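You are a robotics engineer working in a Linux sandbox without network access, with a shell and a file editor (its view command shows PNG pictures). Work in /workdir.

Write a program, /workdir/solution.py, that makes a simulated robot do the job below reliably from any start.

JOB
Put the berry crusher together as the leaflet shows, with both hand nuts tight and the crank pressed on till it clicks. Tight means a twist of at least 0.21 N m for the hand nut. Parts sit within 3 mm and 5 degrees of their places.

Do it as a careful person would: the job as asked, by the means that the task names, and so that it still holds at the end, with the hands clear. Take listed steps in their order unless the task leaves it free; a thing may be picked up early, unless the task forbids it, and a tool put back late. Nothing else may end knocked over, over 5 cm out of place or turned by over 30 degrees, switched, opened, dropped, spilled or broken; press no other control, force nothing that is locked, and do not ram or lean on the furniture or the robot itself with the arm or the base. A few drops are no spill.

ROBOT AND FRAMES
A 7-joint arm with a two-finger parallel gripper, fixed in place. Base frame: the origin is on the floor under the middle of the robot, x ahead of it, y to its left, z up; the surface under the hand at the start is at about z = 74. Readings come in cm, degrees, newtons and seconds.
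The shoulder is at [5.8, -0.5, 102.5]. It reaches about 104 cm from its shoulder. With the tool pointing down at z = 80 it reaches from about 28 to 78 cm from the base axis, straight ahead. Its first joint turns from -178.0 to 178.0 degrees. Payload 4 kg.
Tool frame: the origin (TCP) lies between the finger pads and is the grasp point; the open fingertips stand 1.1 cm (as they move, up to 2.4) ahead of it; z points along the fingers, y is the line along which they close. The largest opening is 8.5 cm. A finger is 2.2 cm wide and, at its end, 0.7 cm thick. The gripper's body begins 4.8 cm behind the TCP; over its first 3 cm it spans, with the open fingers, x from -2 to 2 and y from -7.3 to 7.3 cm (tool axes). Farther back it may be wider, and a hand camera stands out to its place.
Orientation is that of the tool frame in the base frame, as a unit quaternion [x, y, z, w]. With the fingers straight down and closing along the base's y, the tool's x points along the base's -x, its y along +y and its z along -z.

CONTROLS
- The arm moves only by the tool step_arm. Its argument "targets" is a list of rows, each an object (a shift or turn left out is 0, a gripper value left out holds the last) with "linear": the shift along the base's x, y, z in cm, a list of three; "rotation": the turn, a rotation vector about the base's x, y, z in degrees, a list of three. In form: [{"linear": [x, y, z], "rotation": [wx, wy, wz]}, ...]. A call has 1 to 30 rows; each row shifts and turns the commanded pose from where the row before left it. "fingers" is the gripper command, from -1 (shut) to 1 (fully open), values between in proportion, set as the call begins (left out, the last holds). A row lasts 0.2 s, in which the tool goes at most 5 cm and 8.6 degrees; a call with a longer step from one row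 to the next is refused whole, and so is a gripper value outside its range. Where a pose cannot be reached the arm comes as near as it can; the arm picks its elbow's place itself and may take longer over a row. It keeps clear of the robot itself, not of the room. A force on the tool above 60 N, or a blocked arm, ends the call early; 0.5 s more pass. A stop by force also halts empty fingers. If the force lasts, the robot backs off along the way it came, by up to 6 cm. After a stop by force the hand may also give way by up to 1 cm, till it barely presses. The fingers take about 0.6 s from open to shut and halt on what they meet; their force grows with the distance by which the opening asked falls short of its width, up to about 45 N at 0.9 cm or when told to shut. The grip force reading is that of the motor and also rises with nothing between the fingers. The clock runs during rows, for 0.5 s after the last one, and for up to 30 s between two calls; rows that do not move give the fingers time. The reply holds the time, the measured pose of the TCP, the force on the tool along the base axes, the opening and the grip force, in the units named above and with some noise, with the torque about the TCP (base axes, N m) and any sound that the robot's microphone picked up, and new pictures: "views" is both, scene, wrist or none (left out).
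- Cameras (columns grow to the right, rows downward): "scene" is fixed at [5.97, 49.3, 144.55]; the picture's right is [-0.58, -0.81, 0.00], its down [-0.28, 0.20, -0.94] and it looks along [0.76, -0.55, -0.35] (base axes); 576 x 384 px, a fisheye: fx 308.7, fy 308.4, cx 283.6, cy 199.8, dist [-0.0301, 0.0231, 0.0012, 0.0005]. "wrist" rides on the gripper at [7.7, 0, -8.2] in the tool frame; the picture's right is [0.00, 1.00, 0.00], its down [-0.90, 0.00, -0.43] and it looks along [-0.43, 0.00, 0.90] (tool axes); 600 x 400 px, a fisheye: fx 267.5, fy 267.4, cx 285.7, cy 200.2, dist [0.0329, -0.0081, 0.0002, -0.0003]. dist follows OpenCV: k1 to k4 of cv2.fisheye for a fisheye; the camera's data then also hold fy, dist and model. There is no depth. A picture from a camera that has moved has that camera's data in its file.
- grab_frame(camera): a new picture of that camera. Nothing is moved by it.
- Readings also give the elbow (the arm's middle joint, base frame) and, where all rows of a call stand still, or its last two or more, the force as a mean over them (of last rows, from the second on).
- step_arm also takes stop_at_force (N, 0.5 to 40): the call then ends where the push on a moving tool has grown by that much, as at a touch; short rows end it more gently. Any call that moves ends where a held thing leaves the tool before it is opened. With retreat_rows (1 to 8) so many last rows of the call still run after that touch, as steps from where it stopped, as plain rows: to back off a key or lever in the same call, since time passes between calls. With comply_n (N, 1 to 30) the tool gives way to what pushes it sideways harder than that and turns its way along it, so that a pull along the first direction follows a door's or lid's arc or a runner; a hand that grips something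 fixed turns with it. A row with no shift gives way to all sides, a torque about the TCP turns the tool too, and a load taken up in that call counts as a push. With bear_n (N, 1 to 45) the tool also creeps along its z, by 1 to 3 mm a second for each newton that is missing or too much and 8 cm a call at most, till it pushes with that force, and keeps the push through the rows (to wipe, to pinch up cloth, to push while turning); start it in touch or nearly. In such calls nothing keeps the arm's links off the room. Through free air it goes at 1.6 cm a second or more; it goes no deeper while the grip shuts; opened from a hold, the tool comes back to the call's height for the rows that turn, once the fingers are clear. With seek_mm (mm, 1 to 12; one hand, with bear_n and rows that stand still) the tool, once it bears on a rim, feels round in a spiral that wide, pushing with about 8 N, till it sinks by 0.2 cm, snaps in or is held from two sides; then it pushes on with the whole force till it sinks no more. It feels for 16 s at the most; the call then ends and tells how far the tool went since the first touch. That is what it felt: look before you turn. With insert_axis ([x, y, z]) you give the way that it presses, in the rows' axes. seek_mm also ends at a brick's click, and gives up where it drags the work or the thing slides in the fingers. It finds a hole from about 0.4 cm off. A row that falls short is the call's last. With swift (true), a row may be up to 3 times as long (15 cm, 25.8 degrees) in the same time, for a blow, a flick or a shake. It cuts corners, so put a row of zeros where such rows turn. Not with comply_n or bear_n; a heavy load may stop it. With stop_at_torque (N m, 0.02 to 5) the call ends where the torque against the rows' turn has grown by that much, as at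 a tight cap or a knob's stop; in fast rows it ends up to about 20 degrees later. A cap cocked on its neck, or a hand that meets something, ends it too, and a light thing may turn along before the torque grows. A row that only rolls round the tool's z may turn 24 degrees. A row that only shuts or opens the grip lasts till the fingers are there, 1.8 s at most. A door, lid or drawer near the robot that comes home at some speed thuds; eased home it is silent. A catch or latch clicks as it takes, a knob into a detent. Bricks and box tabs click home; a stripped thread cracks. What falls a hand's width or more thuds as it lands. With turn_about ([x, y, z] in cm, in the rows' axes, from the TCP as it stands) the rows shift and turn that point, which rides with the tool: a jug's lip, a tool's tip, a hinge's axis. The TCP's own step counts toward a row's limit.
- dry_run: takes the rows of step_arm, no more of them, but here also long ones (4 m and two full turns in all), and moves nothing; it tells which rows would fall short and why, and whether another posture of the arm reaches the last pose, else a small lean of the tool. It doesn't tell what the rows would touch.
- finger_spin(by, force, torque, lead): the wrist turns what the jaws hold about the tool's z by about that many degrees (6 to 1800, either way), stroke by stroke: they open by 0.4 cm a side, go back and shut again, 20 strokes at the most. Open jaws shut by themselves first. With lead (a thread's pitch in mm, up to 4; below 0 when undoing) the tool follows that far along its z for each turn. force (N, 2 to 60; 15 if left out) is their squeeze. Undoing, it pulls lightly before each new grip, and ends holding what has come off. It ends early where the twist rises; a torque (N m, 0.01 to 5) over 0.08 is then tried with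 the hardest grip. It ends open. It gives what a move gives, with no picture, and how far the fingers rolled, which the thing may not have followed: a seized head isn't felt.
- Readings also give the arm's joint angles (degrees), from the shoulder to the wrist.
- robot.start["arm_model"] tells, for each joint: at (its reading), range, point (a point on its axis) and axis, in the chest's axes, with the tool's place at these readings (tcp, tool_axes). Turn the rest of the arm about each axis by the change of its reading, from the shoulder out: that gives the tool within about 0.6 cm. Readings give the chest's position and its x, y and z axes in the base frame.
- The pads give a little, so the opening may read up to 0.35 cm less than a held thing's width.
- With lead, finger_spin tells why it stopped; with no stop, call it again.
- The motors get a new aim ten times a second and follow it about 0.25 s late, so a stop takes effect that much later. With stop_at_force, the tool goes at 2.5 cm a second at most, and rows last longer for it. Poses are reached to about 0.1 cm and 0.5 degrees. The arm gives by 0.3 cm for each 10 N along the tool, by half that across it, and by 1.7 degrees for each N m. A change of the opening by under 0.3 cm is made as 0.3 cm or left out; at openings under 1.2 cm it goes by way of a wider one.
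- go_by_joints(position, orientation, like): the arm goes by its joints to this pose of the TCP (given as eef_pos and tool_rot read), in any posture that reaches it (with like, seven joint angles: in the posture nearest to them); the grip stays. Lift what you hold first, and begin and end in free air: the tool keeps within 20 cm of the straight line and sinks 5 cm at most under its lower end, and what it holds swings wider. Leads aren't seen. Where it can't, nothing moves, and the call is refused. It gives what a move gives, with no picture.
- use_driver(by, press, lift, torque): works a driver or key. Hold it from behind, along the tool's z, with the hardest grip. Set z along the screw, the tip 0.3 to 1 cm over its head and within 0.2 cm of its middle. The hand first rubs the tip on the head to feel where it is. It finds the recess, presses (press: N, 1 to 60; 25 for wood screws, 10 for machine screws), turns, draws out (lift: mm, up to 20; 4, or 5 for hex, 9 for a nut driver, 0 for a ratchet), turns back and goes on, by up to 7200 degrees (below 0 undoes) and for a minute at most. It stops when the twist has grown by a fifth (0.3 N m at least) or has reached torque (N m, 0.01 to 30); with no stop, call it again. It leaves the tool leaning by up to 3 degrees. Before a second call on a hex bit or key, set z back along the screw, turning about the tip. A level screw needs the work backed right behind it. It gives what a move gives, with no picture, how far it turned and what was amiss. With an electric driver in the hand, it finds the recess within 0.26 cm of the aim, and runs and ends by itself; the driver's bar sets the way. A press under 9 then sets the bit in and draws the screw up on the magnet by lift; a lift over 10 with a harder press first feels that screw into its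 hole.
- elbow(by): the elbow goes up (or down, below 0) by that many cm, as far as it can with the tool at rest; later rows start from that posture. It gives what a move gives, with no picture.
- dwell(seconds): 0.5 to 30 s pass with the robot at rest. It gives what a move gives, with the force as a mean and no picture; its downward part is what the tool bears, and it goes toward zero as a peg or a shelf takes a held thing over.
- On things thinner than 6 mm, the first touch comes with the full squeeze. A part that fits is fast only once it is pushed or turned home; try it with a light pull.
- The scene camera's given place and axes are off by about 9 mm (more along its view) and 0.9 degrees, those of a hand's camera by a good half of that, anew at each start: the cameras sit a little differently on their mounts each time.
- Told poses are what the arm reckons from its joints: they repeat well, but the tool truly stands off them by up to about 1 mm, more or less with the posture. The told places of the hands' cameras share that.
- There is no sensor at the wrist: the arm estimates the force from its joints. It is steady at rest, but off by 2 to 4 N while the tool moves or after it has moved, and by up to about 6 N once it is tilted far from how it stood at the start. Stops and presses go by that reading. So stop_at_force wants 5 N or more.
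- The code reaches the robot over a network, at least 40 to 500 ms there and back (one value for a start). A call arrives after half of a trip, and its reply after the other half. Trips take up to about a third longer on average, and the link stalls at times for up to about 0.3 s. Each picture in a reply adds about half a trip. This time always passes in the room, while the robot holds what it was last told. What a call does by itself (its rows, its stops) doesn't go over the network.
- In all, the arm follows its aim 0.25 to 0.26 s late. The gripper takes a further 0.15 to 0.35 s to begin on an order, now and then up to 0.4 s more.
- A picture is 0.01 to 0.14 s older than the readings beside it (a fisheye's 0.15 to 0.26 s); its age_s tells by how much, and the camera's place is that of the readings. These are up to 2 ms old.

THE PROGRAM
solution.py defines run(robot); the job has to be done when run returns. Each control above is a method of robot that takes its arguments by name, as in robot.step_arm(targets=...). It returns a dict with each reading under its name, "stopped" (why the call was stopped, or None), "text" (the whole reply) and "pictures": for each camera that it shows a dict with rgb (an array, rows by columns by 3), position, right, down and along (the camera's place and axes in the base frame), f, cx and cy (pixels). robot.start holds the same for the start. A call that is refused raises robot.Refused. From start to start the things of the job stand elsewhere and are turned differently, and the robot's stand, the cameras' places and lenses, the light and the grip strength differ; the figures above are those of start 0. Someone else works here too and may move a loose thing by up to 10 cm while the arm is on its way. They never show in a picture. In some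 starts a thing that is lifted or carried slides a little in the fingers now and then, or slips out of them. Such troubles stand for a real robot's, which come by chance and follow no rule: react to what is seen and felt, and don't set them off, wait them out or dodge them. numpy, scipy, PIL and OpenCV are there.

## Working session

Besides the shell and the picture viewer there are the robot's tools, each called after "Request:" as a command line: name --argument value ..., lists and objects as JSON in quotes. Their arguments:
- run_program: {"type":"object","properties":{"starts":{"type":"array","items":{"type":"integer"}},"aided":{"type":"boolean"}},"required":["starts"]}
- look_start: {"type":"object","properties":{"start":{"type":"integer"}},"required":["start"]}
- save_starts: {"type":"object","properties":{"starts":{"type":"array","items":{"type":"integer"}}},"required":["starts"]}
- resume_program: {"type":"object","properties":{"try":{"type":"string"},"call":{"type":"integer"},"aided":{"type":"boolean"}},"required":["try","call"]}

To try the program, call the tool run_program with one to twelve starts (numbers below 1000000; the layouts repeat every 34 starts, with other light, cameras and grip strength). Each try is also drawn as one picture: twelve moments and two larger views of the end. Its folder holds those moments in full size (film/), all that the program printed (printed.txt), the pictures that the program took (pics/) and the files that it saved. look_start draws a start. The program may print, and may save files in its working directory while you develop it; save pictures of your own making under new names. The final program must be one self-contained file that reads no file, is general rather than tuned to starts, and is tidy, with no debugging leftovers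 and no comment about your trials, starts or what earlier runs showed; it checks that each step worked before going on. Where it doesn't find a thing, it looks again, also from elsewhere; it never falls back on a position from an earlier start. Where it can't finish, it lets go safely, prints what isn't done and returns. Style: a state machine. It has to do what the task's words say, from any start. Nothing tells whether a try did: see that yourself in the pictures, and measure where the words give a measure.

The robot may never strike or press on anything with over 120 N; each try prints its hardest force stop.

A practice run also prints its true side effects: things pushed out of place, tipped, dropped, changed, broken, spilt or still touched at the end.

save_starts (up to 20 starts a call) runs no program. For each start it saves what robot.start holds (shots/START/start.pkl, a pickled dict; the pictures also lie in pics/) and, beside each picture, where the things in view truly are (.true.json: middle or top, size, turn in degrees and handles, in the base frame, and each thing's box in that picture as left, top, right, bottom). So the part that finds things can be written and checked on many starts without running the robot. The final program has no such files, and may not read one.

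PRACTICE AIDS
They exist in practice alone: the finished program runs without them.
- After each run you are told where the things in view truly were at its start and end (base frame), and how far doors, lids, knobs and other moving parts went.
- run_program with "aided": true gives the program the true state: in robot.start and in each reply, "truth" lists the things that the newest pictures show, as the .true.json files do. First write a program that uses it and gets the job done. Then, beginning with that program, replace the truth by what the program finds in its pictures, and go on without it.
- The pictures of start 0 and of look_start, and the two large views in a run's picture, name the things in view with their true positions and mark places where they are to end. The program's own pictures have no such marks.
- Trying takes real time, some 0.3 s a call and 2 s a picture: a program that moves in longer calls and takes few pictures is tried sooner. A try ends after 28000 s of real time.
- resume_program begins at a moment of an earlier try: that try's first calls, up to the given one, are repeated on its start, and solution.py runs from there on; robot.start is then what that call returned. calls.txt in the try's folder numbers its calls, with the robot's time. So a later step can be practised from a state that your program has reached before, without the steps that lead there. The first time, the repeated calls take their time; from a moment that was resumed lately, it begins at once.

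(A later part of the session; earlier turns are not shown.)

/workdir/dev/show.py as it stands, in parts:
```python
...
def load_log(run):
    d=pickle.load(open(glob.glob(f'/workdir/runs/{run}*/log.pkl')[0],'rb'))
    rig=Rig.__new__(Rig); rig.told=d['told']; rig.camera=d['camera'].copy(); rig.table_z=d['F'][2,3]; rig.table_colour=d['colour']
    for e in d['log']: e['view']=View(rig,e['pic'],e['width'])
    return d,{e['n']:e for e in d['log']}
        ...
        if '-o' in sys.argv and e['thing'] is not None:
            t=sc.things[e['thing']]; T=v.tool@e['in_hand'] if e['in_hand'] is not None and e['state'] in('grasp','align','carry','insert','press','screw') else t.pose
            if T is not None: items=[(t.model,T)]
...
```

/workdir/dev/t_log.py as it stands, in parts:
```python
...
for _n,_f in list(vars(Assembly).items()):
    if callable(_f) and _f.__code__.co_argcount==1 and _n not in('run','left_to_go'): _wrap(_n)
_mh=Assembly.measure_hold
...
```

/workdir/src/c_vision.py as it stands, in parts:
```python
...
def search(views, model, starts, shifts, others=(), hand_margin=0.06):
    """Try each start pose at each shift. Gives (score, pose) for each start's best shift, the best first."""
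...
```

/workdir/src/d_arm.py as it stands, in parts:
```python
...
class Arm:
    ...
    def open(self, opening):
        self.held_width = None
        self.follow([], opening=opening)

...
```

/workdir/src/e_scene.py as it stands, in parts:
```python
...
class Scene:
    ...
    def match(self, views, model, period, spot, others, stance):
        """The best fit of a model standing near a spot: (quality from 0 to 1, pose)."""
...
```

Request:
run_program --starts '[1,13,23,5]'

```text
start 1: the program ran to its end; ended at 492 s after 185 calls; force stops 0; side effects: none; picture: runs/016_start1/film.png
truly, at the start (base frame, cm): brass bearing middle [74.6, -19.7, 75.7], turned -137.0 degrees; brass bearing middle [52.4, 6.3, 75.7], turned -36.0 degrees; brass bearing middle [56.5, -4.0, 75.7], turned 98.0 degrees; brass bearing middle [51.5, -11.6, 75.7], turned 10.0 degrees; splash board middle [59.7, 40.9, 77.6], turned 15.0 degrees; splash board middle [60.8, 36.6, 77.6], turned 15.0 degrees; long drive roller middle [64.7, -28.6, 77.2], turned -17.0 degrees; black idle roller middle [57.8, -25.3, 77.2], turned -17.0 degrees; keeper bar middle [79.2, -26.2, 74.9], turned -177.0 degrees; keeper bar middle [76.9, 24.7, 74.9], turned -17.0 degrees; red hopper middle [59.5, 20.0, 77.6], turned 9.0 degrees; hand nut middle [74.9, -37.5, 75.3], turned 83.0 degrees; hand nut middle [73.0, 10.9, 75.3], turned 155.0 degrees; red crank middle [52.4, -48.7, 79.6], turned -97.0 degrees; board stand middle [60.3, 38.7, 75.2], turned -75.0 degrees
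truly, at the end (base frame, cm): brass bearing middle [66.7, -8.3, 83.5], turned -90.0 degrees; brass bearing middle [71.3, -8.3, 83.5], turned 90.0 degrees; splash board middle [63.5, -3.1, 82.4], turned -90.0 degrees; splash board middle [74.5, -3.1, 82.4], turned -90.0 degrees; long drive roller middle [66.7, -4.0, 83.5], turned -1.0 degrees; black idle roller middle [71.3, -3.1, 83.5], turned 0.0 degrees; keeper bar middle [79.2, -26.2, 74.9], turned -177.0 degrees; keeper bar middle [69.1, 2.3, 85.2], turned -90.0 degrees; red hopper middle [59.5, 20.0, 77.6], turned 9.0 degrees; hand nut middle [74.9, -37.5, 75.3], turned 83.0 degrees; red crank middle [52.4, -48.7, 79.6], turned -97.0 degrees; roller cradle middle [61.4, -26.5, 75.8], turned -107.0 degrees; leaflet middle [93.7, -13.4, 87.3], turned -94.0 degrees; crank rest middle [52.6, -47.1, 77.9], turned -97.0 degrees
Stopped: finding a grasp of the keeper did not work in 3 tries. Not fitted: keeper, nut, nut, hopper, crank
left 5 cpu 30 unjam#33(bearing) unjam#39(bearing) set_aside#40(bearing) unjam#86(bearing) slid#87(bearing 0.15 1) unjam#92(bearing) set_aside#93(bearing) look_for#175(keeper) look_for#177(keeper) look_for#179(keeper)

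start 13: the program ran to its end; ended at 530 s after 170 calls; force stops 0; side effects: none; picture: runs/016_start13/film.png
truly, at the start (base frame, cm): brass bearing middle [70.6, -25.6, 75.7], turned -48.0 degrees; brass bearing middle [81.4, -25.3, 75.7], turned -55.0 degrees; brass bearing middle [48.0, -57.1, 75.7], turned -115.0 degrees; brass bearing middle [53.5, -50.0, 75.7], turned 160.0 degrees; splash board middle [83.2, -1.6, 77.6], turned -57.0 degrees; splash board middle [79.5, -4.0, 77.6], turned -57.0 degrees; long drive roller middle [27.3, -51.1, 77.2], turned -60.0 degrees; black idle roller middle [24.4, -44.0, 77.2], turned -60.0 degrees; keeper bar middle [33.8, -32.3, 74.9], turned 28.0 degrees; keeper bar middle [67.9, -20.4, 74.9], turned 113.0 degrees; red hopper middle [59.2, -9.6, 77.6], turned -53.0 degrees; hand nut middle [46.1, -62.9, 75.3], turned 102.0 degrees; hand nut middle [70.8, 13.0, 75.3], turned -23.0 degrees; red crank middle [10.8, -60.6, 79.6], turned -111.0 degrees; roller cradle middle [26.3, -47.3, 75.8], turned -150.0 degrees
truly, at the end (base frame, cm): brass bearing middle [55.7, -31.1, 83.5], turned -135.0 degrees; brass bearing middle [44.8, -35.4, 83.5], turned -135.0 degrees; brass bearing middle [52.3, -27.9, 83.5], turned -135.0 degrees; brass bearing middle [48.1, -38.7, 83.5], turned -135.0 degrees; splash board middle [47.2, -29.0, 77.1], turned 125.0 degrees; splash board middle [54.1, -37.1, 82.4], turned 45.0 degrees; long drive roller middle [27.3, -51.1, 77.2], turned -60.0 degrees; black idle roller middle [24.4, -44.0, 77.2], turned -60.0 degrees; keeper bar middle [33.8, -32.3, 74.9], turned 28.0 degrees; keeper bar middle [67.9, -20.4, 74.9], turned 113.0 degrees; red hopper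 middle [59.2, -9.6, 77.6], turned -53.0 degrees; hand nut middle [46.1, -62.9, 75.3], turned 102.0 degrees; hand nut middle [70.8, 13.0, 75.3], turned -23.0 degrees; red crank middle [10.8, -60.6, 79.6], turned -111.0 degrees; roller cradle middle [26.3, -47.3, 75.8], turned -150.0 degrees; leaflet middle [78.8, -50.3, 87.3], turned -127.0 degrees
Stopped: finding the board did not work in 9 tries. Not fitted: board, idle roller, drive roller, keeper, keeper, nut, nut, hopper, crank
left 9 cpu 31 slid#22(bearing 0.36 1) dropped#32(bearing) look_for#33(bearing) slid#88(board 0.16 1) unjam#93(board) unjam#99(board) set_aside#100(board) slid#102(board 0.15 1) slid#127(board 0.18 2) look_for#131(board) look_for#134(board) look_for#136(board) look_for#140(board) look_for#147(board) look_for#149(board) look_for#154(board) look_for#156(board) look_for#166(board) look_for#168(board)

start 23: the program ran to its end; ended at 567 s after 185 calls; force stops 0; side effects: none; picture: runs/016_start23/film.png
truly, at the start (base frame, cm): brass bearing middle [51.8, 13.7, 75.7], turned 77.0 degrees; brass bearing middle [78.6, 34.8, 75.7], turned 101.0 degrees; brass bearing middle [69.0, -5.3, 75.7], turned -63.0 degrees; brass bearing middle [55.5, -14.9, 75.7], turned 150.0 degrees; splash board middle [54.8, 52.9, 77.6], turned 15.0 degrees; splash board middle [55.9, 48.6, 77.6], turned 15.0 degrees; long drive roller middle [81.4, -19.7, 77.2], turned 21.0 degrees; black idle roller middle [73.9, -21.4, 77.2], turned 21.0 degrees; keeper bar middle [52.8, -5.8, 74.9], turned -39.0 degrees; keeper bar middle [53.7, 5.2, 74.9], turned 130.0 degrees; red hopper middle [66.6, 29.8, 77.6], turned -13.0 degrees; hand nut middle [62.1, -45.1, 75.3], turned 127.0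 degrees; hand nut middle [53.4, 19.9, 75.3], turned -152.0 degrees; red crank middle [56.9, -31.6, 79.6], turned -107.0 degrees; crank rest middle [57.4, -30.1, 77.9], turned -107.0 degrees
truly, at the end (base frame, cm): brass bearing middle [71.4, 1.7, 83.5], turned -90.0 degrees; brass bearing middle [66.7, 1.7, 83.5], turned 90.0 degrees; brass bearing middle [66.7, 12.3, 83.5], turned 90.0 degrees; brass bearing middle [71.4, 12.3, 83.5], turned 90.0 degrees; splash board middle [55.1, 53.2, 77.6], turned 16.0 degrees; splash board middle [74.5, 7.0, 82.4], turned 90.0 degrees; long drive roller middle [81.4, -19.7, 77.2], turned 21.0 degrees; black idle roller middle [73.9, -21.4, 77.2], turned 21.0 degrees; keeper bar middle [52.8, -5.8, 74.9], turned -39.0 degrees; keeper bar middle [53.7, 5.2, 74.9], turned 130.0 degrees; red hopper middle [66.6, 29.8, 77.6], turned -13.0 degrees; hand nut middle [62.1, -45.1, 75.3], turned 127.0 degrees; hand nut middle [53.4, 19.9, 75.3], turned -152.0 degrees; red crank middle [56.9, -31.6, 79.6], turned -107.0 degrees; board stand middle [55.3, 50.9, 75.2], turned -75.0 degrees
Stopped: getting the board in did not work in 6 tries. Not fitted: board, board, idle roller, drive roller, keeper, keeper, nut, nut, hopper, crank
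left 10 cpu 25 withdraw#19(bearing) look_for#21(bearing) slid#80(board 0.16 0) unjam#92(board) unjam#98(board) set_aside#99(board) slid#101(board 1.14 26) unjam#119(board) unjam#125(board) set_aside#126(board) unjam#146(board) slid#147(board 0.72 33) slid#148(board 0.62 29) unjam#153(board) set_aside#154(board) slid#157(board 0.90 40) unjam#175(board) set_aside#176(board)

start 5: the program ran to its end; ended at 860 s after 209 calls; force stops 0; side effects: none; picture: runs/016_start5/film.png
truly, at the start (base frame, cm): brass bearing middle [64.3, -6.4, 75.7], turned -122.0 degrees; brass bearing middle [61.3, 0.6, 75.7], turned 158.0 degrees; brass bearing middle [56.3, -30.5, 75.7], turned 142.0 degrees; brass bearing middle [57.6, -61.2, 75.7], turned -104.0 degrees; splash board middle [57.8, 22.5, 77.6], turned -5.0 degrees; splash board middle [57.4, 18.1, 77.6], turned -5.0 degrees; long drive roller middle [64.2, -47.5, 77.2], turned -2.0 degrees; black idle roller middle [56.7, -46.2, 77.2], turned -2.0 degrees; keeper bar middle [39.3, -28.9, 74.9], turned 167.0 degrees; keeper bar middle [41.4, 29.3, 74.9], turned -23.0 degrees; red hopper middle [47.1, 1.5, 77.6], turned 8.0 degrees; hand nut middle [39.6, -58.3, 75.3], turned -53.0 degrees; hand nut middle [73.0, 21.3, 75.3], turned -176.0 degrees; red crank middle [46.3, -57.1, 79.6], turned -96.0 degrees
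truly, at the end (base frame, cm): brass bearing middle [61.4, -23.3, 83.5], turned 90.0 degrees; brass bearing middle [56.7, -23.3, 83.5], turned -90.0 degrees; splash board middle [53.5, -18.0, 82.4], turned -90.0 degrees; splash board middle [64.5, -18.1, 82.4], turned -90.0 degrees; long drive roller middle [56.7, -18.9, 83.5], turned -180.0 degrees; black idle roller middle [61.4, -17.9, 83.5], turned 0.0 degrees; keeper bar middle [59.0, -23.3, 85.2], turned -90.0 degrees; red hopper middle [59.1, -18.0, 88.8], turned 90.0 degrees; hand nut middle [59.1, -23.3, 87.5], turned 14.0 degrees; red crank middle [56.7, -29.7, 80.8], turned 3.0 degrees; roller cradle middle [60.5, -46.3, 75.8], turned -92.0 degrees; leaflet middle [87.6, -19.5, 87.3], turned -75.0 degrees; crank rest middle [46.5, -55.5, 77.9], turned -96.0 degrees
The berry crusher is put together.
left 0 cpu 28 withdraw#35(bearing) look_for#37(bearing) slid#81(board 1.63 46) slid#82(board 2.00 33) slid#84(board 0.10 0)
```

```bash
cd /workdir; cat > dev/lg <<'E'
#!/bin/bash
# lg RUN FROM TO: log between calls, condensed
python3 - "$@" <<'P'
import sys,re,glob
run=sys.argv[1]; a=int(sys.argv[2]) if len(sys.argv)>2 else 0; b=int(sys.argv[3]) if len(sys.argv)>3 else 10**6
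n=0
for l in open(glob.glob(f'/workdir/runs/{run}*/log.txt')[0]):
    l=l.rstrip(); m=re.search(r'#(\d+)',l)
    if m: n=int(m.group(1))
    if not a<=n<=b: continue
    if re.match(r'> (carry|release|verify|grasp|inspect|align|insert) ',l): continue
    if re.search(r"'fingers': (-?0\.\d+|1.0)\} .*\|\s*$",l) or re.search(r"stop_at_force': 10\} .*\|\s*$",l): continue
    l=l.replace("'views': 'none', ",'').replace("'views': 'wrist', ",'').replace('step_arm ','').replace("'",'').replace('stop_at_force','saf').replace('the force on the tool chan','force')
    print(re.sub(r' +',' ',l)[:330])
P
E
dev/lg 016_start1/ 0 0 2>/dev/null; ls runs | grep 016; sed -i 's#runs/{run}\*/#runs/{run}/#' dev/lg dev/show.py dev/t_log.py; dev/lg 016_start1 0 100
```

```text
016_start1
016_start13
016_start23
016_start5
> find_frame #0 t=0 bearing
> calibrate_camera #2 t=9 bearing
 frame [69.11 -3.09 74. ] -0.05 mount [ 0.28 -0.05 -0.56] [ 0.2 -0.3 -0.4]
> survey #7 t=28 bearing
 missing [] leaflet True
> choose #14 t=48 bearing
 at [56.62 -4.01 75.72] final True lean 0/0 cpu 0.5
 q 0.93 [56.66 -4.08 75.72] 97.9
 #19 {fingers: -1.0} 1 z 77.72 F [-2.41, 0.31, -0.35] Tz -0.06 w 2.01 g 33.5 |
 gripped [-0.01 -0.01 0.02] [0. 0. 0.] w 2.01
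> tool_hovering #20 t=70 bearing
> tool_at_mouth #20 t=70 bearing
 hold slid False [0. 0. 0.] [0. 0. 0.] [0.85 0.87 0.81]
> tool_at_mouth #21 t=74 bearing
> tool_at_mouth #22 t=75 bearing
 frame_here [-0.02 -0.04 -0.01] [0. 0. 0.] off [0.01 0. 0.08] [ 0. -0.2 -0.1]
 #23 {saf: 16} 14 z 85.53 F [-1.9, 0.7, 1.2] Tz 0.08 w 2.01 g 33.9 |
 left 0.03 off [ 0.01 0.04 -0.03] [ 0. -0.1 -0.1]
 seen [-0.03 0.01 0.33] [ 2. -0.7 -0.1] proud 0.33 merit 0.83
 #29 {fingers: -1.0} 1 z 85.83 F [-0.26, 0.13, -1.07] Tz -0.01 w 2.01 g 33.8 |
 gripped [ 0.13 -0.02 0.01] [-0. -0. -0.] w 2.01
 #30 {saf: 16} 2 z 85.86 F [2.2, 0.5, 5.7] Tz -0.1 w 2.01 g 33.7 |
 #31 {saf: 16} 1 z 85.86 F [2.11, 0.45, 5.82] Tz -0.1 w 2.01 g 33.6 |
 #32 {bear_n: 12, seek_mm: 5, insert_axis: [-0.00048328611259658904, -0.00043331187490040996, -0.9999997893376541]} 3 z 85.79 F [-0.87, 0.92, 6.37] Tz -0.09 w 2.01 g 34.4 | the tool went since the first touch: [0.0, -0.02, -0.06]
 #33 {saf: 16} 4 z 85.79 F [8.1, 3.2, 8.2] Tz -0.09 w 2.01 g 33.7 |
 left 0.30 off [ 0.13 0.05 -0.3 ] [ 0.3 -0.6 -0.2]
> unjam #33 t=109 bearing
> tool_hovering #33 t=109 bearing
> tool_at_mouth #33 t=109 bearing
 hold slid False [0. 0. 0.] [0. 0. 0.] [0.76 0.81 0.82]
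> tool_at_mouth #34 t=112 bearing
> tool_at_mouth #35 t=114 bearing
 frame_here [-0.02 -0.07 -0.02] [0. 0. 0.] off [-0.11 -0.03 -0.02] [-0.1 -0.3 -0.2]
 #36 {saf: 16} 14 z 85.85 F [2.9, 1.2, 3.6] Tz -0.01 w 2.01 g 34.2 |
 #37 {saf: 16} 1 z 85.85 F [2.9, 1.21, 3.6] Tz -0.01 w 2.01 g 34.0 |
 #38 {bear_n: 12, seek_mm: 5, insert_axis: [-0.00048328611259658904, -0.00043331187490040996, -0.9999997893376541]} 3 z 85.79 F [0.59, 0.51, 5.93] Tz 0.0 w 2.01 g 33.1 | stopped in row 3: it sank and bears again, or the tool went since the first touch: [0.07, -0.02, -0.03]
 #39 {saf: 16} 4 z 85.79 F [-5.4, -0.7, 5.3] Tz 0.01 w 2.01 g 33.7 |
 left 0.27 off [ 0.23 0.01 -0.27] [-0.2 -1.2 -0.1]
> unjam #39 t=125 bearing
> tool_hovering #39 t=125 bearing
> tool_at_mouth #39 t=125 bearing
> set_aside #40 t=128 bearing
> tool_hovering #40 t=128 bearing
> tool_at_mouth #40 t=128 bearing
 hold slid False [0. 0. 0.] [0. 0. 0.] [0.72 0.9 0.82]
> tool_at_mouth #41 t=132 bearing
> set_down #42 t=134 bearing
 #43 {saf: 7} 8 z 78.01 F [-0.3, -1.1, -0.8] Tz 0.06 w 2.01 g 33.9 | stopped in row 8: forceg
 left 0.26 off [-0. 0.02 -0.26] [ 0.1 -0.1 0.1]
> choose #45 t=139 bearing
 at [52.54 6.19 75.72] final True lean 0/0 cpu 0.4
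 q 0.83 [52.54 6.17 75.72] 144.2
 #50 {fingers: -1.0} 1 z 77.70 F [-1.23, -0.09, -2.15] Tz 0.03 w 2.01 g 33.9 |
 gripped [-0.02 -0.01 0.01] [0. 0. 0.] w 2.01
> tool_hovering #51 t=152 bearing
> tool_at_mouth #51 t=152 bearing
 hold slid False [0. 0. 0.] [0. 0. 0.] [0.83 0.84 0.81]
> tool_at_mouth #52 t=156 bearing
> tool_at_mouth #53 t=158 bearing
 frame_here [-0.02 -0.04 -0. ] [-0. -0. 0.] off [ 0.03 -0.02 0.04] [ 0.1 -0.2 0.3]
 #54 {saf: 16} 14 z 85.49 F [-1.4, -0.7, 1.5] Tz -0.05 w 2.01 g 33.1 |
 left -0.01 off [ 0.01 -0.01 0.01] [0.1 0.1 0.1]
 seen [-0.03 0. -0.05] [ 0.1 -0.2 0.3] proud -0.05 merit 0.83
> choose #56 t=164 bearing
 at [ 51.66 -11.62 75.73] final True lean 0/0 cpu 0.4
 q 0.88 [ 51.57 -11.7 75.73] 10.0
 #61 {fingers: -1.0} 1 z 77.65 F [-2.5, -2.19, -3.3] Tz 0.07 w 2.01 g 34.2 |
 gripped [-0.02 -0.01 -0.06] [-0. 0. 0.1] w 2.01
> tool_hovering #62 t=178 bearing
> tool_at_mouth #62 t=178 bearing
 hold slid False [0. 0. 0.] [0. 0. 0.] [0.83 0.85 0.81]
> tool_at_mouth #63 t=183 bearing
> tool_at_mouth #64 t=184 bearing
 frame_here [ 0. -0.04 -0.02] [ 0. 0. -0.1] off [0.04 0.02 0.04] [ 0.1 -0.3 0.1]
 #65 {saf: 16} 14 z 85.45 F [-0.3, -0.9, 0.9] Tz 0.04 w 2.01 g 33.9 |
 left 0.03 off [ 0.04 0.01 -0.03] [ 0.1 -0.3 0.1]
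 seen [-0.01 0.03 -0.04] [-0. -0.2 -0.5] proud -0.04 merit 0.85
> choose #67 t=191 bearing
 at [50.62 -0.08 75.72] final True lean 0/0 cpu 0.2
 q 0.90 [50.6 -0.09 75.72] 89.4
 #72 {fingers: -1.0} 1 z 77.68 F [-1.42, 0.13, 1.21] Tz 0.0 w 2.01 g 33.5 |
 gripped [-0.09 -0.01 -0.02] [ 0. 0. -0.1] w 2.01
> tool_hovering #73 t=203 bearing
> tool_at_mouth #73 t=203 bearing
 hold slid False [0. 0. 0.] [0. 0. 0.] [0.88 0.83 0.82]
> tool_at_mouth #74 t=206 bearing
> tool_at_mouth #75 t=208 bearing
 frame_here [-0.02 -0.04 -0.03] [ 0. 0. -0.1] off [0.01 0.04 0.08] [ 0.2 -0. -0. ]
 #76 {saf: 16} 14 z 85.49 F [-0.3, -1.3, 2.9] Tz 0.05 w 2.01 g 34.1 |
 left 0.03 off [ 0.01 0.04 -0.03] [ 0.2 -0. -0. ]
 seen [-0.02 0.02 0.39] [-1.1 -0.4 -0.3] proud 0.39 merit 0.75
 #82 {fingers: -1.0} 1 z 85.88 F [-0.1, -1.33, -1.1] Tz -0.1 w 2.01 g 33.8 |
 gripped [ 0. -0.02 -0.01] [-0. -0. -0.] w 2.01
 #83 {saf: 16} 3 z 85.88 F [-4.9, -0.7, 7.8] Tz -0.13 w 2.01 g 33.4 |
 #84 {saf: 16} 1 z 85.88 F [-4.83, -0.71, 7.69] Tz -0.1 w 2.01 g 33.9 |
 #85 {bear_n: 12, seek_mm: 5, insert_axis: [-0.00048328611259658904, -0.00043331187490040996, -0.9999997893376541]} 3 z 85.89 F [-1.19, -0.79, 6.86] Tz -0.04 w 2.01 g 33.7 | stopped in row 3: it sank and bears again, or the tool went since the first touch: [-0.07, 0.0, -0.01]
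 #86 {saf: 16} 5 z 85.89 F [-4.4, -1.3, 8.9] Tz -0.03 w 2.01 g 34.2 |
 left 0.43 off [ 0.01 0.05 -0.43] [ 0.4 0.9 -0.1]
> unjam #86 t=234 bearing
> tool_hovering #86 t=234 bearing
> tool_at_mouth #86 t=234 bearing
 hold slid True [-0.01 0.01 0.15] [-0. -0.6 0.1] [0.65 0.83 0.81]
> tool_at_mouth #87 t=237 bearing
> tool_at_mouth #88 t=238 bearing
 frame_here [ 0.02 -0.05 -0.04] [ 0. 0. -0.1] off [ 0.07 -0. 0.03] [-0.1 0.1 -0. ]
 #89 {saf: 16} 14 z 85.87 F [-5.3, -0.7, 5.6] Tz 0.09 w 2.01 g 33.6 |
 #90 {saf: 16} 1 z 85.87 F [-5.22, -0.76, 5.43] Tz 0.08 w 2.01 g 33.6 |
 #91 {bear_n: 12, seek_mm: 5, insert_axis: [-0.00048328611259658904, -0.00043331187490040996, -0.9999997893376541]} 3 z 85.89 F [-3.12, 0.17, 5.41] Tz 0.03 w 2.01 g 33.7 | stopped in row 3: it sank and bears again, or the tool went since the first touch: [-0.08, -0.03, 0.0]
 #92 {saf: 16} 4 z 85.88 F [-4.4, 0.8, 5.0] Tz 0.01 w 2.01 g 34.0 |
 left 0.27 off [-0.05 0.07 -0.27] [0.2 0.5 0.1]
> unjam #92 t=252 bearing
> tool_hovering #92 t=252 bearing
> tool_at_mouth #92 t=252 bearing
> set_aside #93 t=256 bearing
> tool_hovering #93 t=256 bearing
> tool_at_mouth #93 t=256 bearing
 hold slid False [0. 0. 0.] [0. 0. 0.] [0.59 0.92 0.81]
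> tool_at_mouth #94 t=259 bearing
> set_down #95 t=261 bearing
 #96 {saf: 7} 8 z 78.09 F [-1.2, -1.4, -0.7] Tz -0.02 w 2.01 g 34.0 | stopped in row 7: forceg
 left 0.40 off [-0.02 0.03 -0.4 ] [ 0.2 0.1 -0.3]
> choose #98 t=266 bearing
 at [50.62 0.42 75.72] final True lean 0/0 cpu 0.2
 q 0.89 [50.63 0.37 75.72] 90.7
```

```bash
cd /workdir && sed -i "s/_n not in('run','left_to_go')/_n not in('run','left_to_go','tool_hovering','tool_at_mouth')/" dev/t_log.py && sed -i 's/|insert) /|insert|tool_hovering|tool_at_mouth) /' dev/lg && dev/lg 016_start1 170 190; echo; dev/lg 016_start13 14 45;  dev/lg 016_start13 80 133
```

```text
 hold slid False [0. 0. 0.] [0. 0. 0.] [0.93 0.85 0.75]
 frame_here [ 0.01 -0.02 -0. ] [-0. -0. 0.] off [-0.01 0. -0. ] [ 0. -0.2 -0.1]
 #173 {saf: 16} 10 z 87.82 F [-1.2, -0.6, 4.0] Tz 0.04 w 1.8 g 34.5 |
 left 0.15 off [ 0.11 -0.01 -0.12] [ 0. -0. -0.1]
 seen [-0. -0.04 -0.18] [ 1.7 -0.3 0.2] proud -0.18 merit 0.97
> choose #175 t=452 keeper
> look_for #175 t=452 keeper
 found (array([ 79.32, -26.29, 74.91]), 90) last [ 79.31 -26.27 74.96] cpu 1.6
> choose #177 t=462 keeper
> look_for #177 t=462 keeper
 found (array([ 79.79, -26.44, 74.96]), 180) last [ 79.32 -26.29 74.91] cpu 1.5
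> choose #179 t=471 keeper
> look_for #179 t=471 keeper
 found (array([ 79.35, -26.3 , 74.96]), 0) last [ 79.79 -26.44 74.96] cpu 1.2
> choose #183 t=488 keeper
> finish #183 t=488 keeper

> choose #14 t=48 bearing
 at [ 70.64 -25.71 75.83] final True lean 0/0 cpu 0.7
 q 0.85 [ 70.56 -25.72 75.83] 131.7
 #19 {fingers: -1.0} 1 z 77.84 F [-0.13, 1.76, -0.99] Tz -0.09 w 2.0 g 27.5 |
 gripped [-0.06 0. 0.04] [0. 0. 0.1] w 2.0
 hold slid True [ 0.03 -0.01 0.36] [-0. 1.4 -0. ] [0.84 0.84 0.82]
 frame_here [-0.06 0.01 0.02] [0. 0. 0.] off [-0.02 -0.06 -0.02] [ 0.1 0.1 -0. ]
 #24 {saf: 16} 14 z 86.01 F [-1.6, -0.8, 2.8] Tz -0.09 w 2.0 g 27.8 |
 left -0.02 off [-0.03 -0.01 0.02] [-0. 0.3 -0. ]
 seen [0.04 0. 0.2 ] [ 0.6 -0. -0. ] proud 0.20 merit 0.83
> choose #26 t=89 bearing
 at [ 53.54 -50.05 75.79] final True lean 0/0 cpu 0.4
 q 0.87 [ 53.6 -49.95 75.79] 160.2
 #31 {fingers: -1.0} 1 z 77.72 F [0.4, -0.01, 0.97] Tz 0.05 w 2.0 g 28.0 |
 #32 {views: none} 4 z 81.32 F [-0.3, 0.9, -0.1] Tz -0.24 w 0.0 g 22.4 | stopped in row 4: the held thing left the too
> dropped #32 t=102 bearing
> look_for #33 t=103 bearing
 found (array([ 53.63, -50.1 , 75.79]), 0) last [ 53.64 -50.02 79.39] cpu 1.2
> choose #35 t=111 bearing
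 at [ 53.63 -50.1 75.79] final True lean 0/0 cpu 0.4
 q 0.88 [ 53.65 -49.96 75.79] 160.4
 #40 {fingers: -1.0} 1 z 77.72 F [0.11, -0.8, 1.69] Tz -0.06 w 2.0 g 27.3 |
 gripped [-0.04 -0.01 -0.05] [ 0.1 0. -0.1] w 2.0
 hold slid False [0. 0. 0.] [0. 0. 0.] [0.79 0.85 0.82]
 frame_here [-0.08 -0.02 -0.02] [-0. 0. 0.] off [-0.03 -0.04 0.04] [ 0.1 -0.3 0.2]
 #44 {saf: 16} 14 z 85.53 F [-0.6, 0.9, 2.5] Tz 0.01 w 2.0 g 27.4 |
 left 0.02 off [-0.03 -0. -0.02] [-0.3 -0. 0.2]
 seen [-0.06 0.01 0.2 ] [ 0.9 0.1 -0. ] proud 0.20 merit 0.73
> choose #80 t=225 board
 at [79.65 -4.09 77.7 ] final True lean 12/12 cpu 0.1
 q 1.00 [79.48 -3.97 77.7 ] 32.9
 #85 {fingers: -1.0} 1 z 80.88 F [-1.26, 0.79, -1.43] Tz 0.0 w 0.48 g 25.2 |
 gripped [-0.04 0.02 -0.06] [ 0. 0. -0.] w 0.48
 hold slid True [ 0.15 -0.01 0.06] [-0. -0.9 0. ] [0.82 0.62 0.58]
 frame_here [ 0.02 -0.01 -0.03] [-0. -0. -0.] off [-0. 0.04 -0.03] [-0.1 -0.3 0.2]
 #90 {saf: 16} 21 z 86.21 F [0.0, 1.5, 2.1] Tz -0.11 w 0.48 g 24.8 | stopped in row 21: force
 #91 {saf: 16} 7 z 86.19 F [0.4, 5.3, 12.0] Tz -0.18 w 0.48 g 25.1 |
 #92 {bear_n: 12, seek_mm: 5, insert_axis: [0.002643405938160314, -0.00041476112537432337, -0.99999642018272]} 3 z 86.14 F [0.19, 2.12, 7.85] Tz -0.29 w 0.48 g 24.8 | the tool went since the first touch: [-0.11, 0.02, -0.04]
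 #93 {saf: 16} 5 z 86.13 F [-0.3, 7.6, 17.2] Tz -0.29 w 0.48 g 24.8 |
 left 0.49 off [ 0.13 -0.03 -0.47] [-1.5 1.8 -0.6]
> unjam #93 t=276 board
 hold slid False [0. 0. 0.] [0. 0. 0.] [0.83 0.66 0.6 ]
 frame_here [-0.01 -0.01 -0.03] [0. 0. 0.] off [-0.04 -0.02 -0.09] [ 0.1 -0.1 0.2]
 #96 {saf: 16} 21 z 86.15 F [-2.8, 0.0, 13.7] Tz 0.09 w 0.48 g 25.0 |
 #97 {saf: 16} 1 z 86.15 F [-2.72, -0.04, 13.65] Tz 0.09 w 0.48 g 24.6 |
 #98 {bear_n: 12, seek_mm: 5, insert_axis: [0.002643405938160314, -0.00041476112537432337, -0.99999642018272]} 3 z 86.09 F [0.54, -0.59, 8.66] Tz 0.16 w 0.52 g 25.5 | the tool went since the first touch: [-0.01, 0.11, -0.03]
 #99 {saf: 16} 5 z 86.09 F [-6.5, 3.4, 19.5] Tz 0.14 w 0.52 g 25.7 |
 left 0.47 off [ 0.02 -0.02 -0.48] [-1.7 -1.1 1. ]
> unjam #99 t=306 board
> set_aside #100 t=309 board
 hold slid True [0.09 0. 0.12] [ 0. -1.2 0. ] [0.92 0.64 0.6 ]
> set_down #103 t=320 board
 #104 {saf: 7} 8 z 81.47 F [-0.1, 1.1, 2.2] Tz -0.01 w 0.48 g 25.1 | stopped in row 8: forceg
 left 0.51 off [ 0.11 -0.04 -0.5 ] [ 0.3 0. -0.1]
> choose #106 t=326 board
 at [79.48 -3.97 77.7 ] final True lean 12/12 cpu 0.1
 q 0.98 [79.09 -4.16 77.7 ] 33.0
 #111 {fingers: -1.0} 1 z 80.93 F [0.34, 0.83, 0.58] Tz -0.03 w 0.48 g 25.1 |
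 gripped [-0.03 0.02 0.02] [ 0. 0. -0.1] w 0.48
 hold slid False [0. 0. 0.] [0. 0. 0.] [0.92 0.65 0.6 ]
 frame_here [ 0.01 -0.01 -0.02] [0. 0. 0.] off [-0.06 0.05 0.05] [-0. -0.3 0.2]
 #116 {saf: 16} 21 z 85.72 F [0.4, 0.7, 2.7] Tz -0.05 w 0.48 g 24.5 |
 left -0.00 off [-0.05 -0.01 -0.01] [ 0. -0.1 0.2]
 seen [ 0. -0. 0.05] [-0.7 0.2 -0.1] proud 0.05 merit 1.00
> choose #118 t=355 board
 at [83.37 -1.69 77.7 ] final True lean 14/12 cpu 0.1
 q 0.56 [83.02 -2.96 77.7 ] 33.3
 #124 {fingers: -1.0} 1 z 81.00 F [-0.48, 0.62, 0.3] Tz -0.03 w 0.48 g 24.9 |
 gripped [-0.02 0.01 0.11] [-0. 0. 0.] w 0.48
 hold slid True [-0.13 -0.01 -0.12] [-0.1 1.6 0.1] [0.79 0.64 0.56]
 frame_here [ 0. -0.04 -0.01] [0. 0. 0.] off [-0.02 0.03 -0. ] [-0.3 -0.2 0. ]
 #129 {saf: 16} 21 z 85.72 F [4.1, 6.7, 5.7] Tz -0.19 w 0.48 g 24.7 |
 left 0.02 off [0.42 0.01 0.06] [-0.1 -0.4 -0.2]
 seen [-0. 0. 0.05] [-0.2 -0.1 0.3] proud 0.05 merit 0.34
> look_for #131 t=391 board
 found None last [ 46.31 -29.4 82.48] cpu 0.9
```

```bash
cd /workdir && sed -i "s/e\['state'\] in('grasp','align','carry','insert','press','screw')/e['state'] in('align','carry','insert','press','unjam','tool_hovering','tool_at_mouth')/" dev/show.py && python3 dev/show.py 016_start13 82 85 87 94 119 120 124 126 131 -o
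```

```text
(no output)
```

View /tmp/a.png

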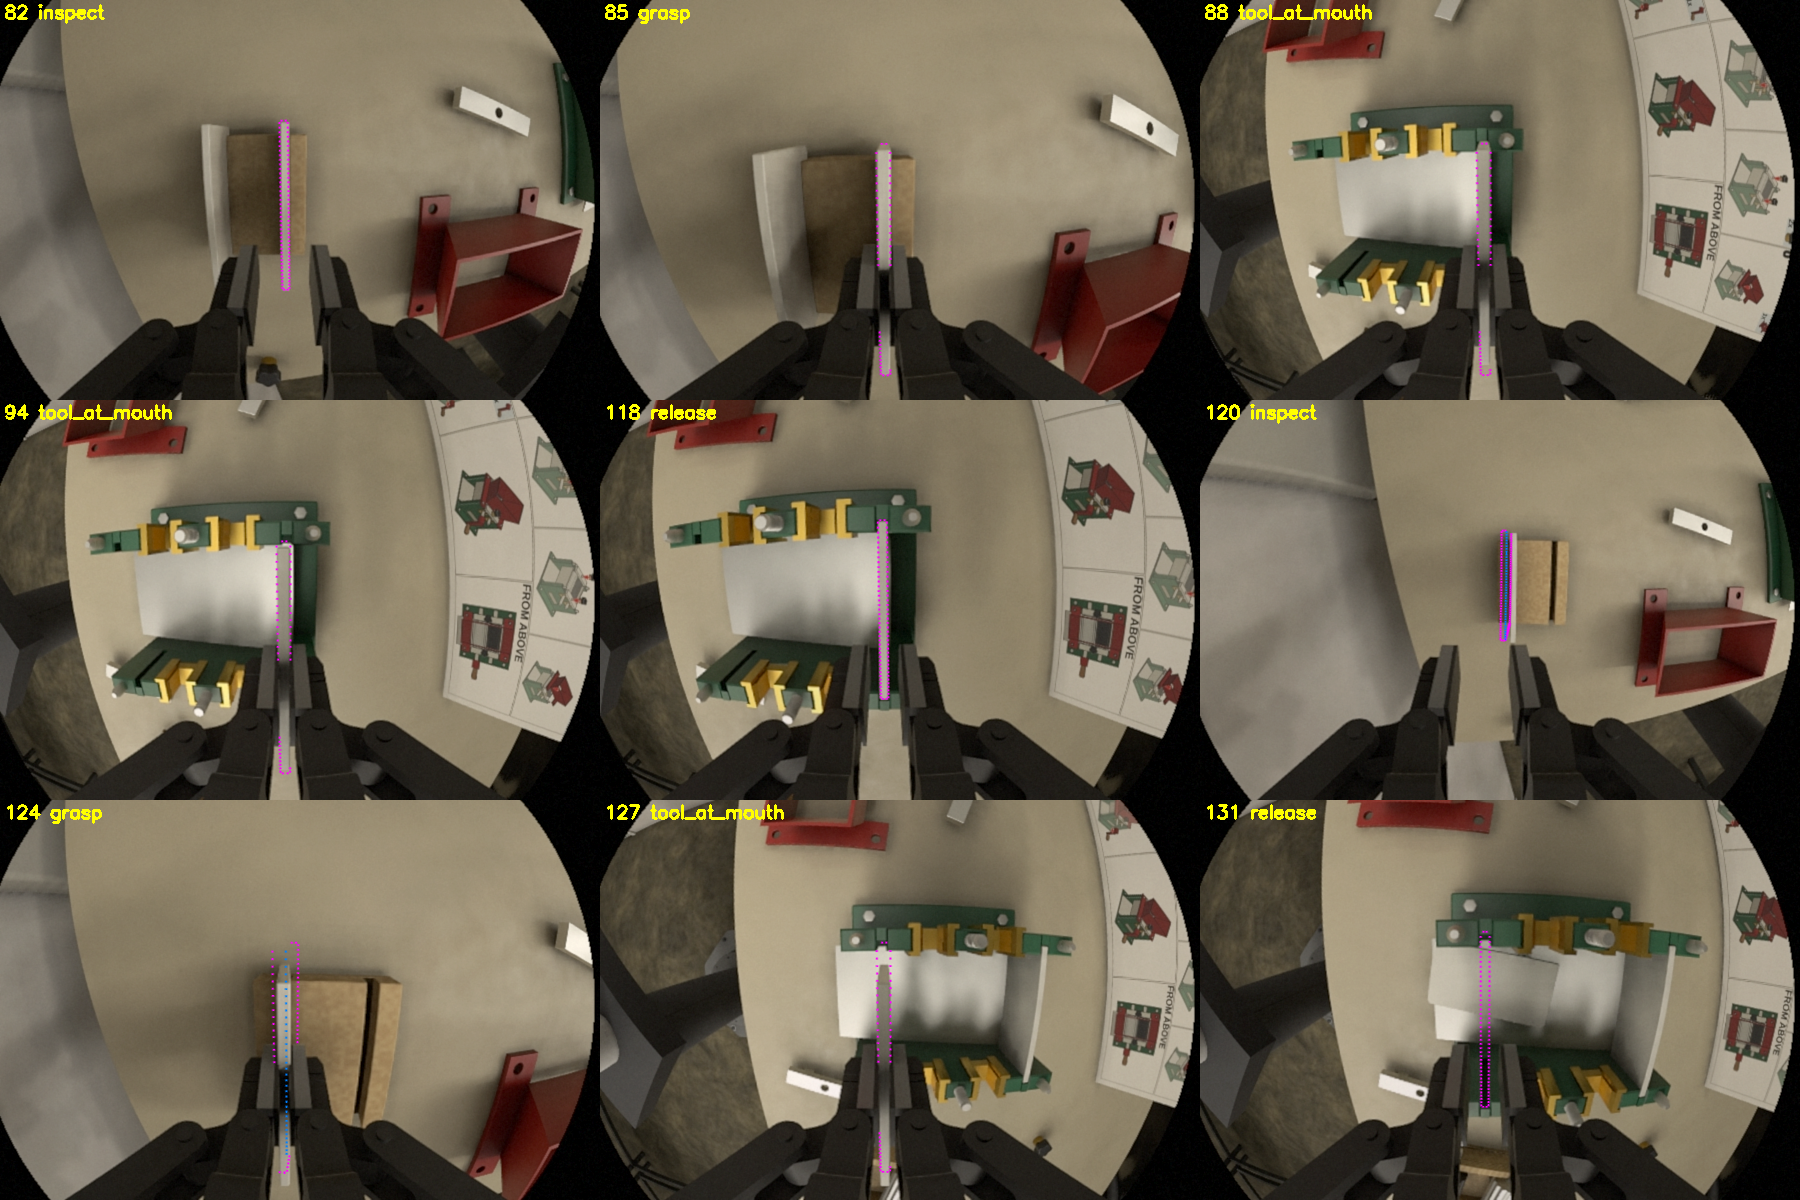

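```bash
cd /workdir && dev/lg 016_start23 14 23; dev/lg 016_start23 73 104; dev/lg 016_start5 30 39; dev/lg 016_start5 74 90;  python3 dev/show.py 016_start23 17 18 20 88 93 99 101 -o; cp /tmp/a.png /tmp/b.png; python3 dev/show.py 016_start5 33 34 36 79 81 82 84 -o
```

```text
> choose #14 t=47 bearing
 at [ 55.66 -14.91 75.63] final True lean 0/0 cpu 0.6
 q 0.73 [ 55.6 -15.07 75.63] 149.6
 #19 {fingers: -1.0} 1 z 77.64 F [-1.5, -1.53, 1.79] Tz 0.09 w 0.0 g 31.5 |
> withdraw #19 t=70 bearing
> look_for #21 t=72 bearing
 found (array([ 60.59, -18.67, 75.63]), 0) last [ 55.6 -15.07 75.63] cpu 1.1
> choose #23 t=82 bearing
 at [ 60.59 -18.67 75.63] final True lean 0/0 cpu 0.6
 q 0.98 [55.92 48.53 77.62] 105.3
 #77 {fingers: -1.0} 1 z 80.80 F [-1.06, -1.13, 0.6] Tz -0.12 w 0.48 g 35.4 |
 gripped [-0.02 0. 0.02] [-0. -0. 0.1] w 0.48
 hold slid True [ 0. -0. -0.16] [-0. -0.4 0.1] [0.92 0.59 0.57]
 frame_here [0.01 0. 0.01] [0. 0. 0.] off [-0.05 0. -0. ] [-0.4 -0.1 0. ]
 #82 {saf: 16} 21 z 85.58 F [-2.1, -0.6, 7.1] Tz 0.06 w 0.48 g 35.6 |
 left 0.18 off [-0.03 -0.03 -0.18] [-0.4 -0.4 0.1]
 seen [-0. -0. 0.7] [ 0.5 -0.2 -0.2] proud 0.70 merit 0.91
 #88 {fingers: -1.0} 1 z 86.21 F [-0.58, -1.83, 0.82] Tz 0.03 w 0.48 g 35.9 |
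 gripped [-0.04 -0. -0.08] [-0. -0. 0.1] w 0.48
 #89 {saf: 16} 4 z 86.21 F [-4.3, -2.5, 12.1] Tz 0.04 w 0.48 g 35.6 |
 #90 {saf: 16} 1 z 86.21 F [-4.51, -2.41, 12.12] Tz 0.04 w 0.48 g 35.6 |
 #91 {bear_n: 12, seek_mm: 5, insert_axis: [0.0004254195054711079, 0.0019408208235762558, -0.9999980261144394]} 3 z 86.15 F [-0.75, -1.48, 8.7] Tz 0.11 w 0.48 g 36.2 | the tool went since the first touch: [-0.08, 0.13, -0.04]
 #92 {saf: 16} 6 z 86.15 F [-0.7, -1.3, 16.0] Tz 0.15 w 0.48 g 35.8 |
 left 0.64 off [ 0.16 -0.07 -0.62] [ 0.1 -0.5 0.4]
> unjam #92 t=259 board
 hold slid False [0. 0. 0.] [0. 0. 0.] [0.86 0.57 0.58]
 frame_here [-0.01 0.02 -0.04] [-0. -0. -0.] off [-0.04 0.03 -0.1 ] [ 0.2 0.3 -0.2]
 #95 {saf: 16} 21 z 86.18 F [-2.6, 0.7, 12.8] Tz -0.03 w 0.48 g 36.1 |
 #96 {saf: 16} 1 z 86.18 F [-2.42, 0.85, 12.78] Tz -0.02 w 0.48 g 36.2 |
 #97 {bear_n: 12, seek_mm: 5, insert_axis: [0.0004254195054711079, 0.0019408208235762558, -0.9999980261144394]} 3 z 86.13 F [-0.9, -1.49, 8.73] Tz -0.74 w 0.53 g 36.5 | the tool went since the first touch: [-0.05, -0.02, -0.05]
 #98 {saf: 16} 6 z 86.10 F [-3.1, -2.9, 19.5] Tz -0.72 w 0.53 g 36.3 |
 left 0.67 off [ 0.09 0.01 -0.66] [-0.7 1.5 -1.6]
> unjam #98 t=288 board
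> set_aside #99 t=292 board
 hold slid True [-0.51 -0. -1.02] [-0. 26.3 0.1] [0.8 0.85 0.59]
> set_down #102 t=299 board
 #103 {saf: 7} 11 z 85.97 F [-0.7, 0.0, 1.8] Tz 0.09 w 0.48 g 35.9 | stopped in row 6: forceg
 left 1.18 off [-0.96 0.05 -0.9 ] [ 0.1 -0.3 0.2]
 seen [0.01 0.01 0.05] [ 0.2 -0.4 -0.4] proud 0.05 merit 0.86
> choose #30 t=92 bearing
 at [ 56.35 -30.6 75.7 ] final True lean 6/6 cpu 0.4
 q 0.91 [ 56.33 -30.53 75.7 ] 141.9
 #35 {fingers: -1.0} 1 z 77.64 F [0.74, 1.07, 1.34] Tz -0.1 w 0.0 g 26.3 |
> withdraw #35 t=104 bearing
> look_for #37 t=107 bearing
 found (array([ 50.28, -29.23, 75.69]), 0) last [ 56.33 -30.53 75.7 ] cpu 1.3
 seen [-0.02 0.01 -0. ] [ 0.3 -1.4 0.4] proud -0.00 merit 0.87
> choose #74 t=192 board
 at [57.44 18.03 77.5 ] final True lean 0/0 cpu 0.2
 q 0.89 [57.33 17.95 77.5 ] 84.7
 #79 {fingers: -1.0} 1 z 80.73 F [-0.99, 0.63, 0.94] Tz -0.06 w 0.48 g 32.8 |
 gripped [-0.04 0. 0.02] [-0. 0. 0.1] w 0.48
 hold slid True [ 1.07 -0. 1.22] [-0. 45.7 0. ] [0.79 0.89 1. ]
 frame_here [0. 0. 0.] [0. 0. 0.] off [-1.07 0.05 -0.86] [ 0.2 0.3 -0.1]
 hold slid True [-0.13 0.01 -2. ] [ 0.1 32.9 0. ] [0.75 0.69 1. ]
 frame_here [0. 0. 0.] [0. 0. 0.] off [-0.68 0.03 -1.16] [0.2 0.1 0.1]
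 hold slid False [0. 0. 0.] [0. 0. 0.] [0.95 0.66 0.61]
 frame_here [0. 0. 0.] [0. 0. 0.] off [ 0.09 0.05 -1.3 ] [0.1 0. 0.2]
 hold slid True [-0.08 -0. -0.06] [-0. -0.2 -0. ] [0.96 0.74 0.59]
 frame_here [-0.05 -0.01 -0. ] [-0. 0. -0.1] off [-0.02 0. 0.05] [-0.1 -0.2 0.2]
 #86 {saf: 16} 21 z 85.55 F [-2.5, 3.8, 3.6] Tz -0.02 w 0.48 g 33.0 |
 left -0.02 off [-0.13 0. 0.02] [ 0.1 -0.3 -0. ]
 seen [-0. 0. -0.19] [ 0. -0.2 -0. ] proud -0.19 merit 0.96
> choose #88 t=229 board
 at [57.87 22.43 77.5 ] final True lean 0/0 cpu 0.1
 q 0.89 [57.75 22.31 77.5 ] 84.8
```

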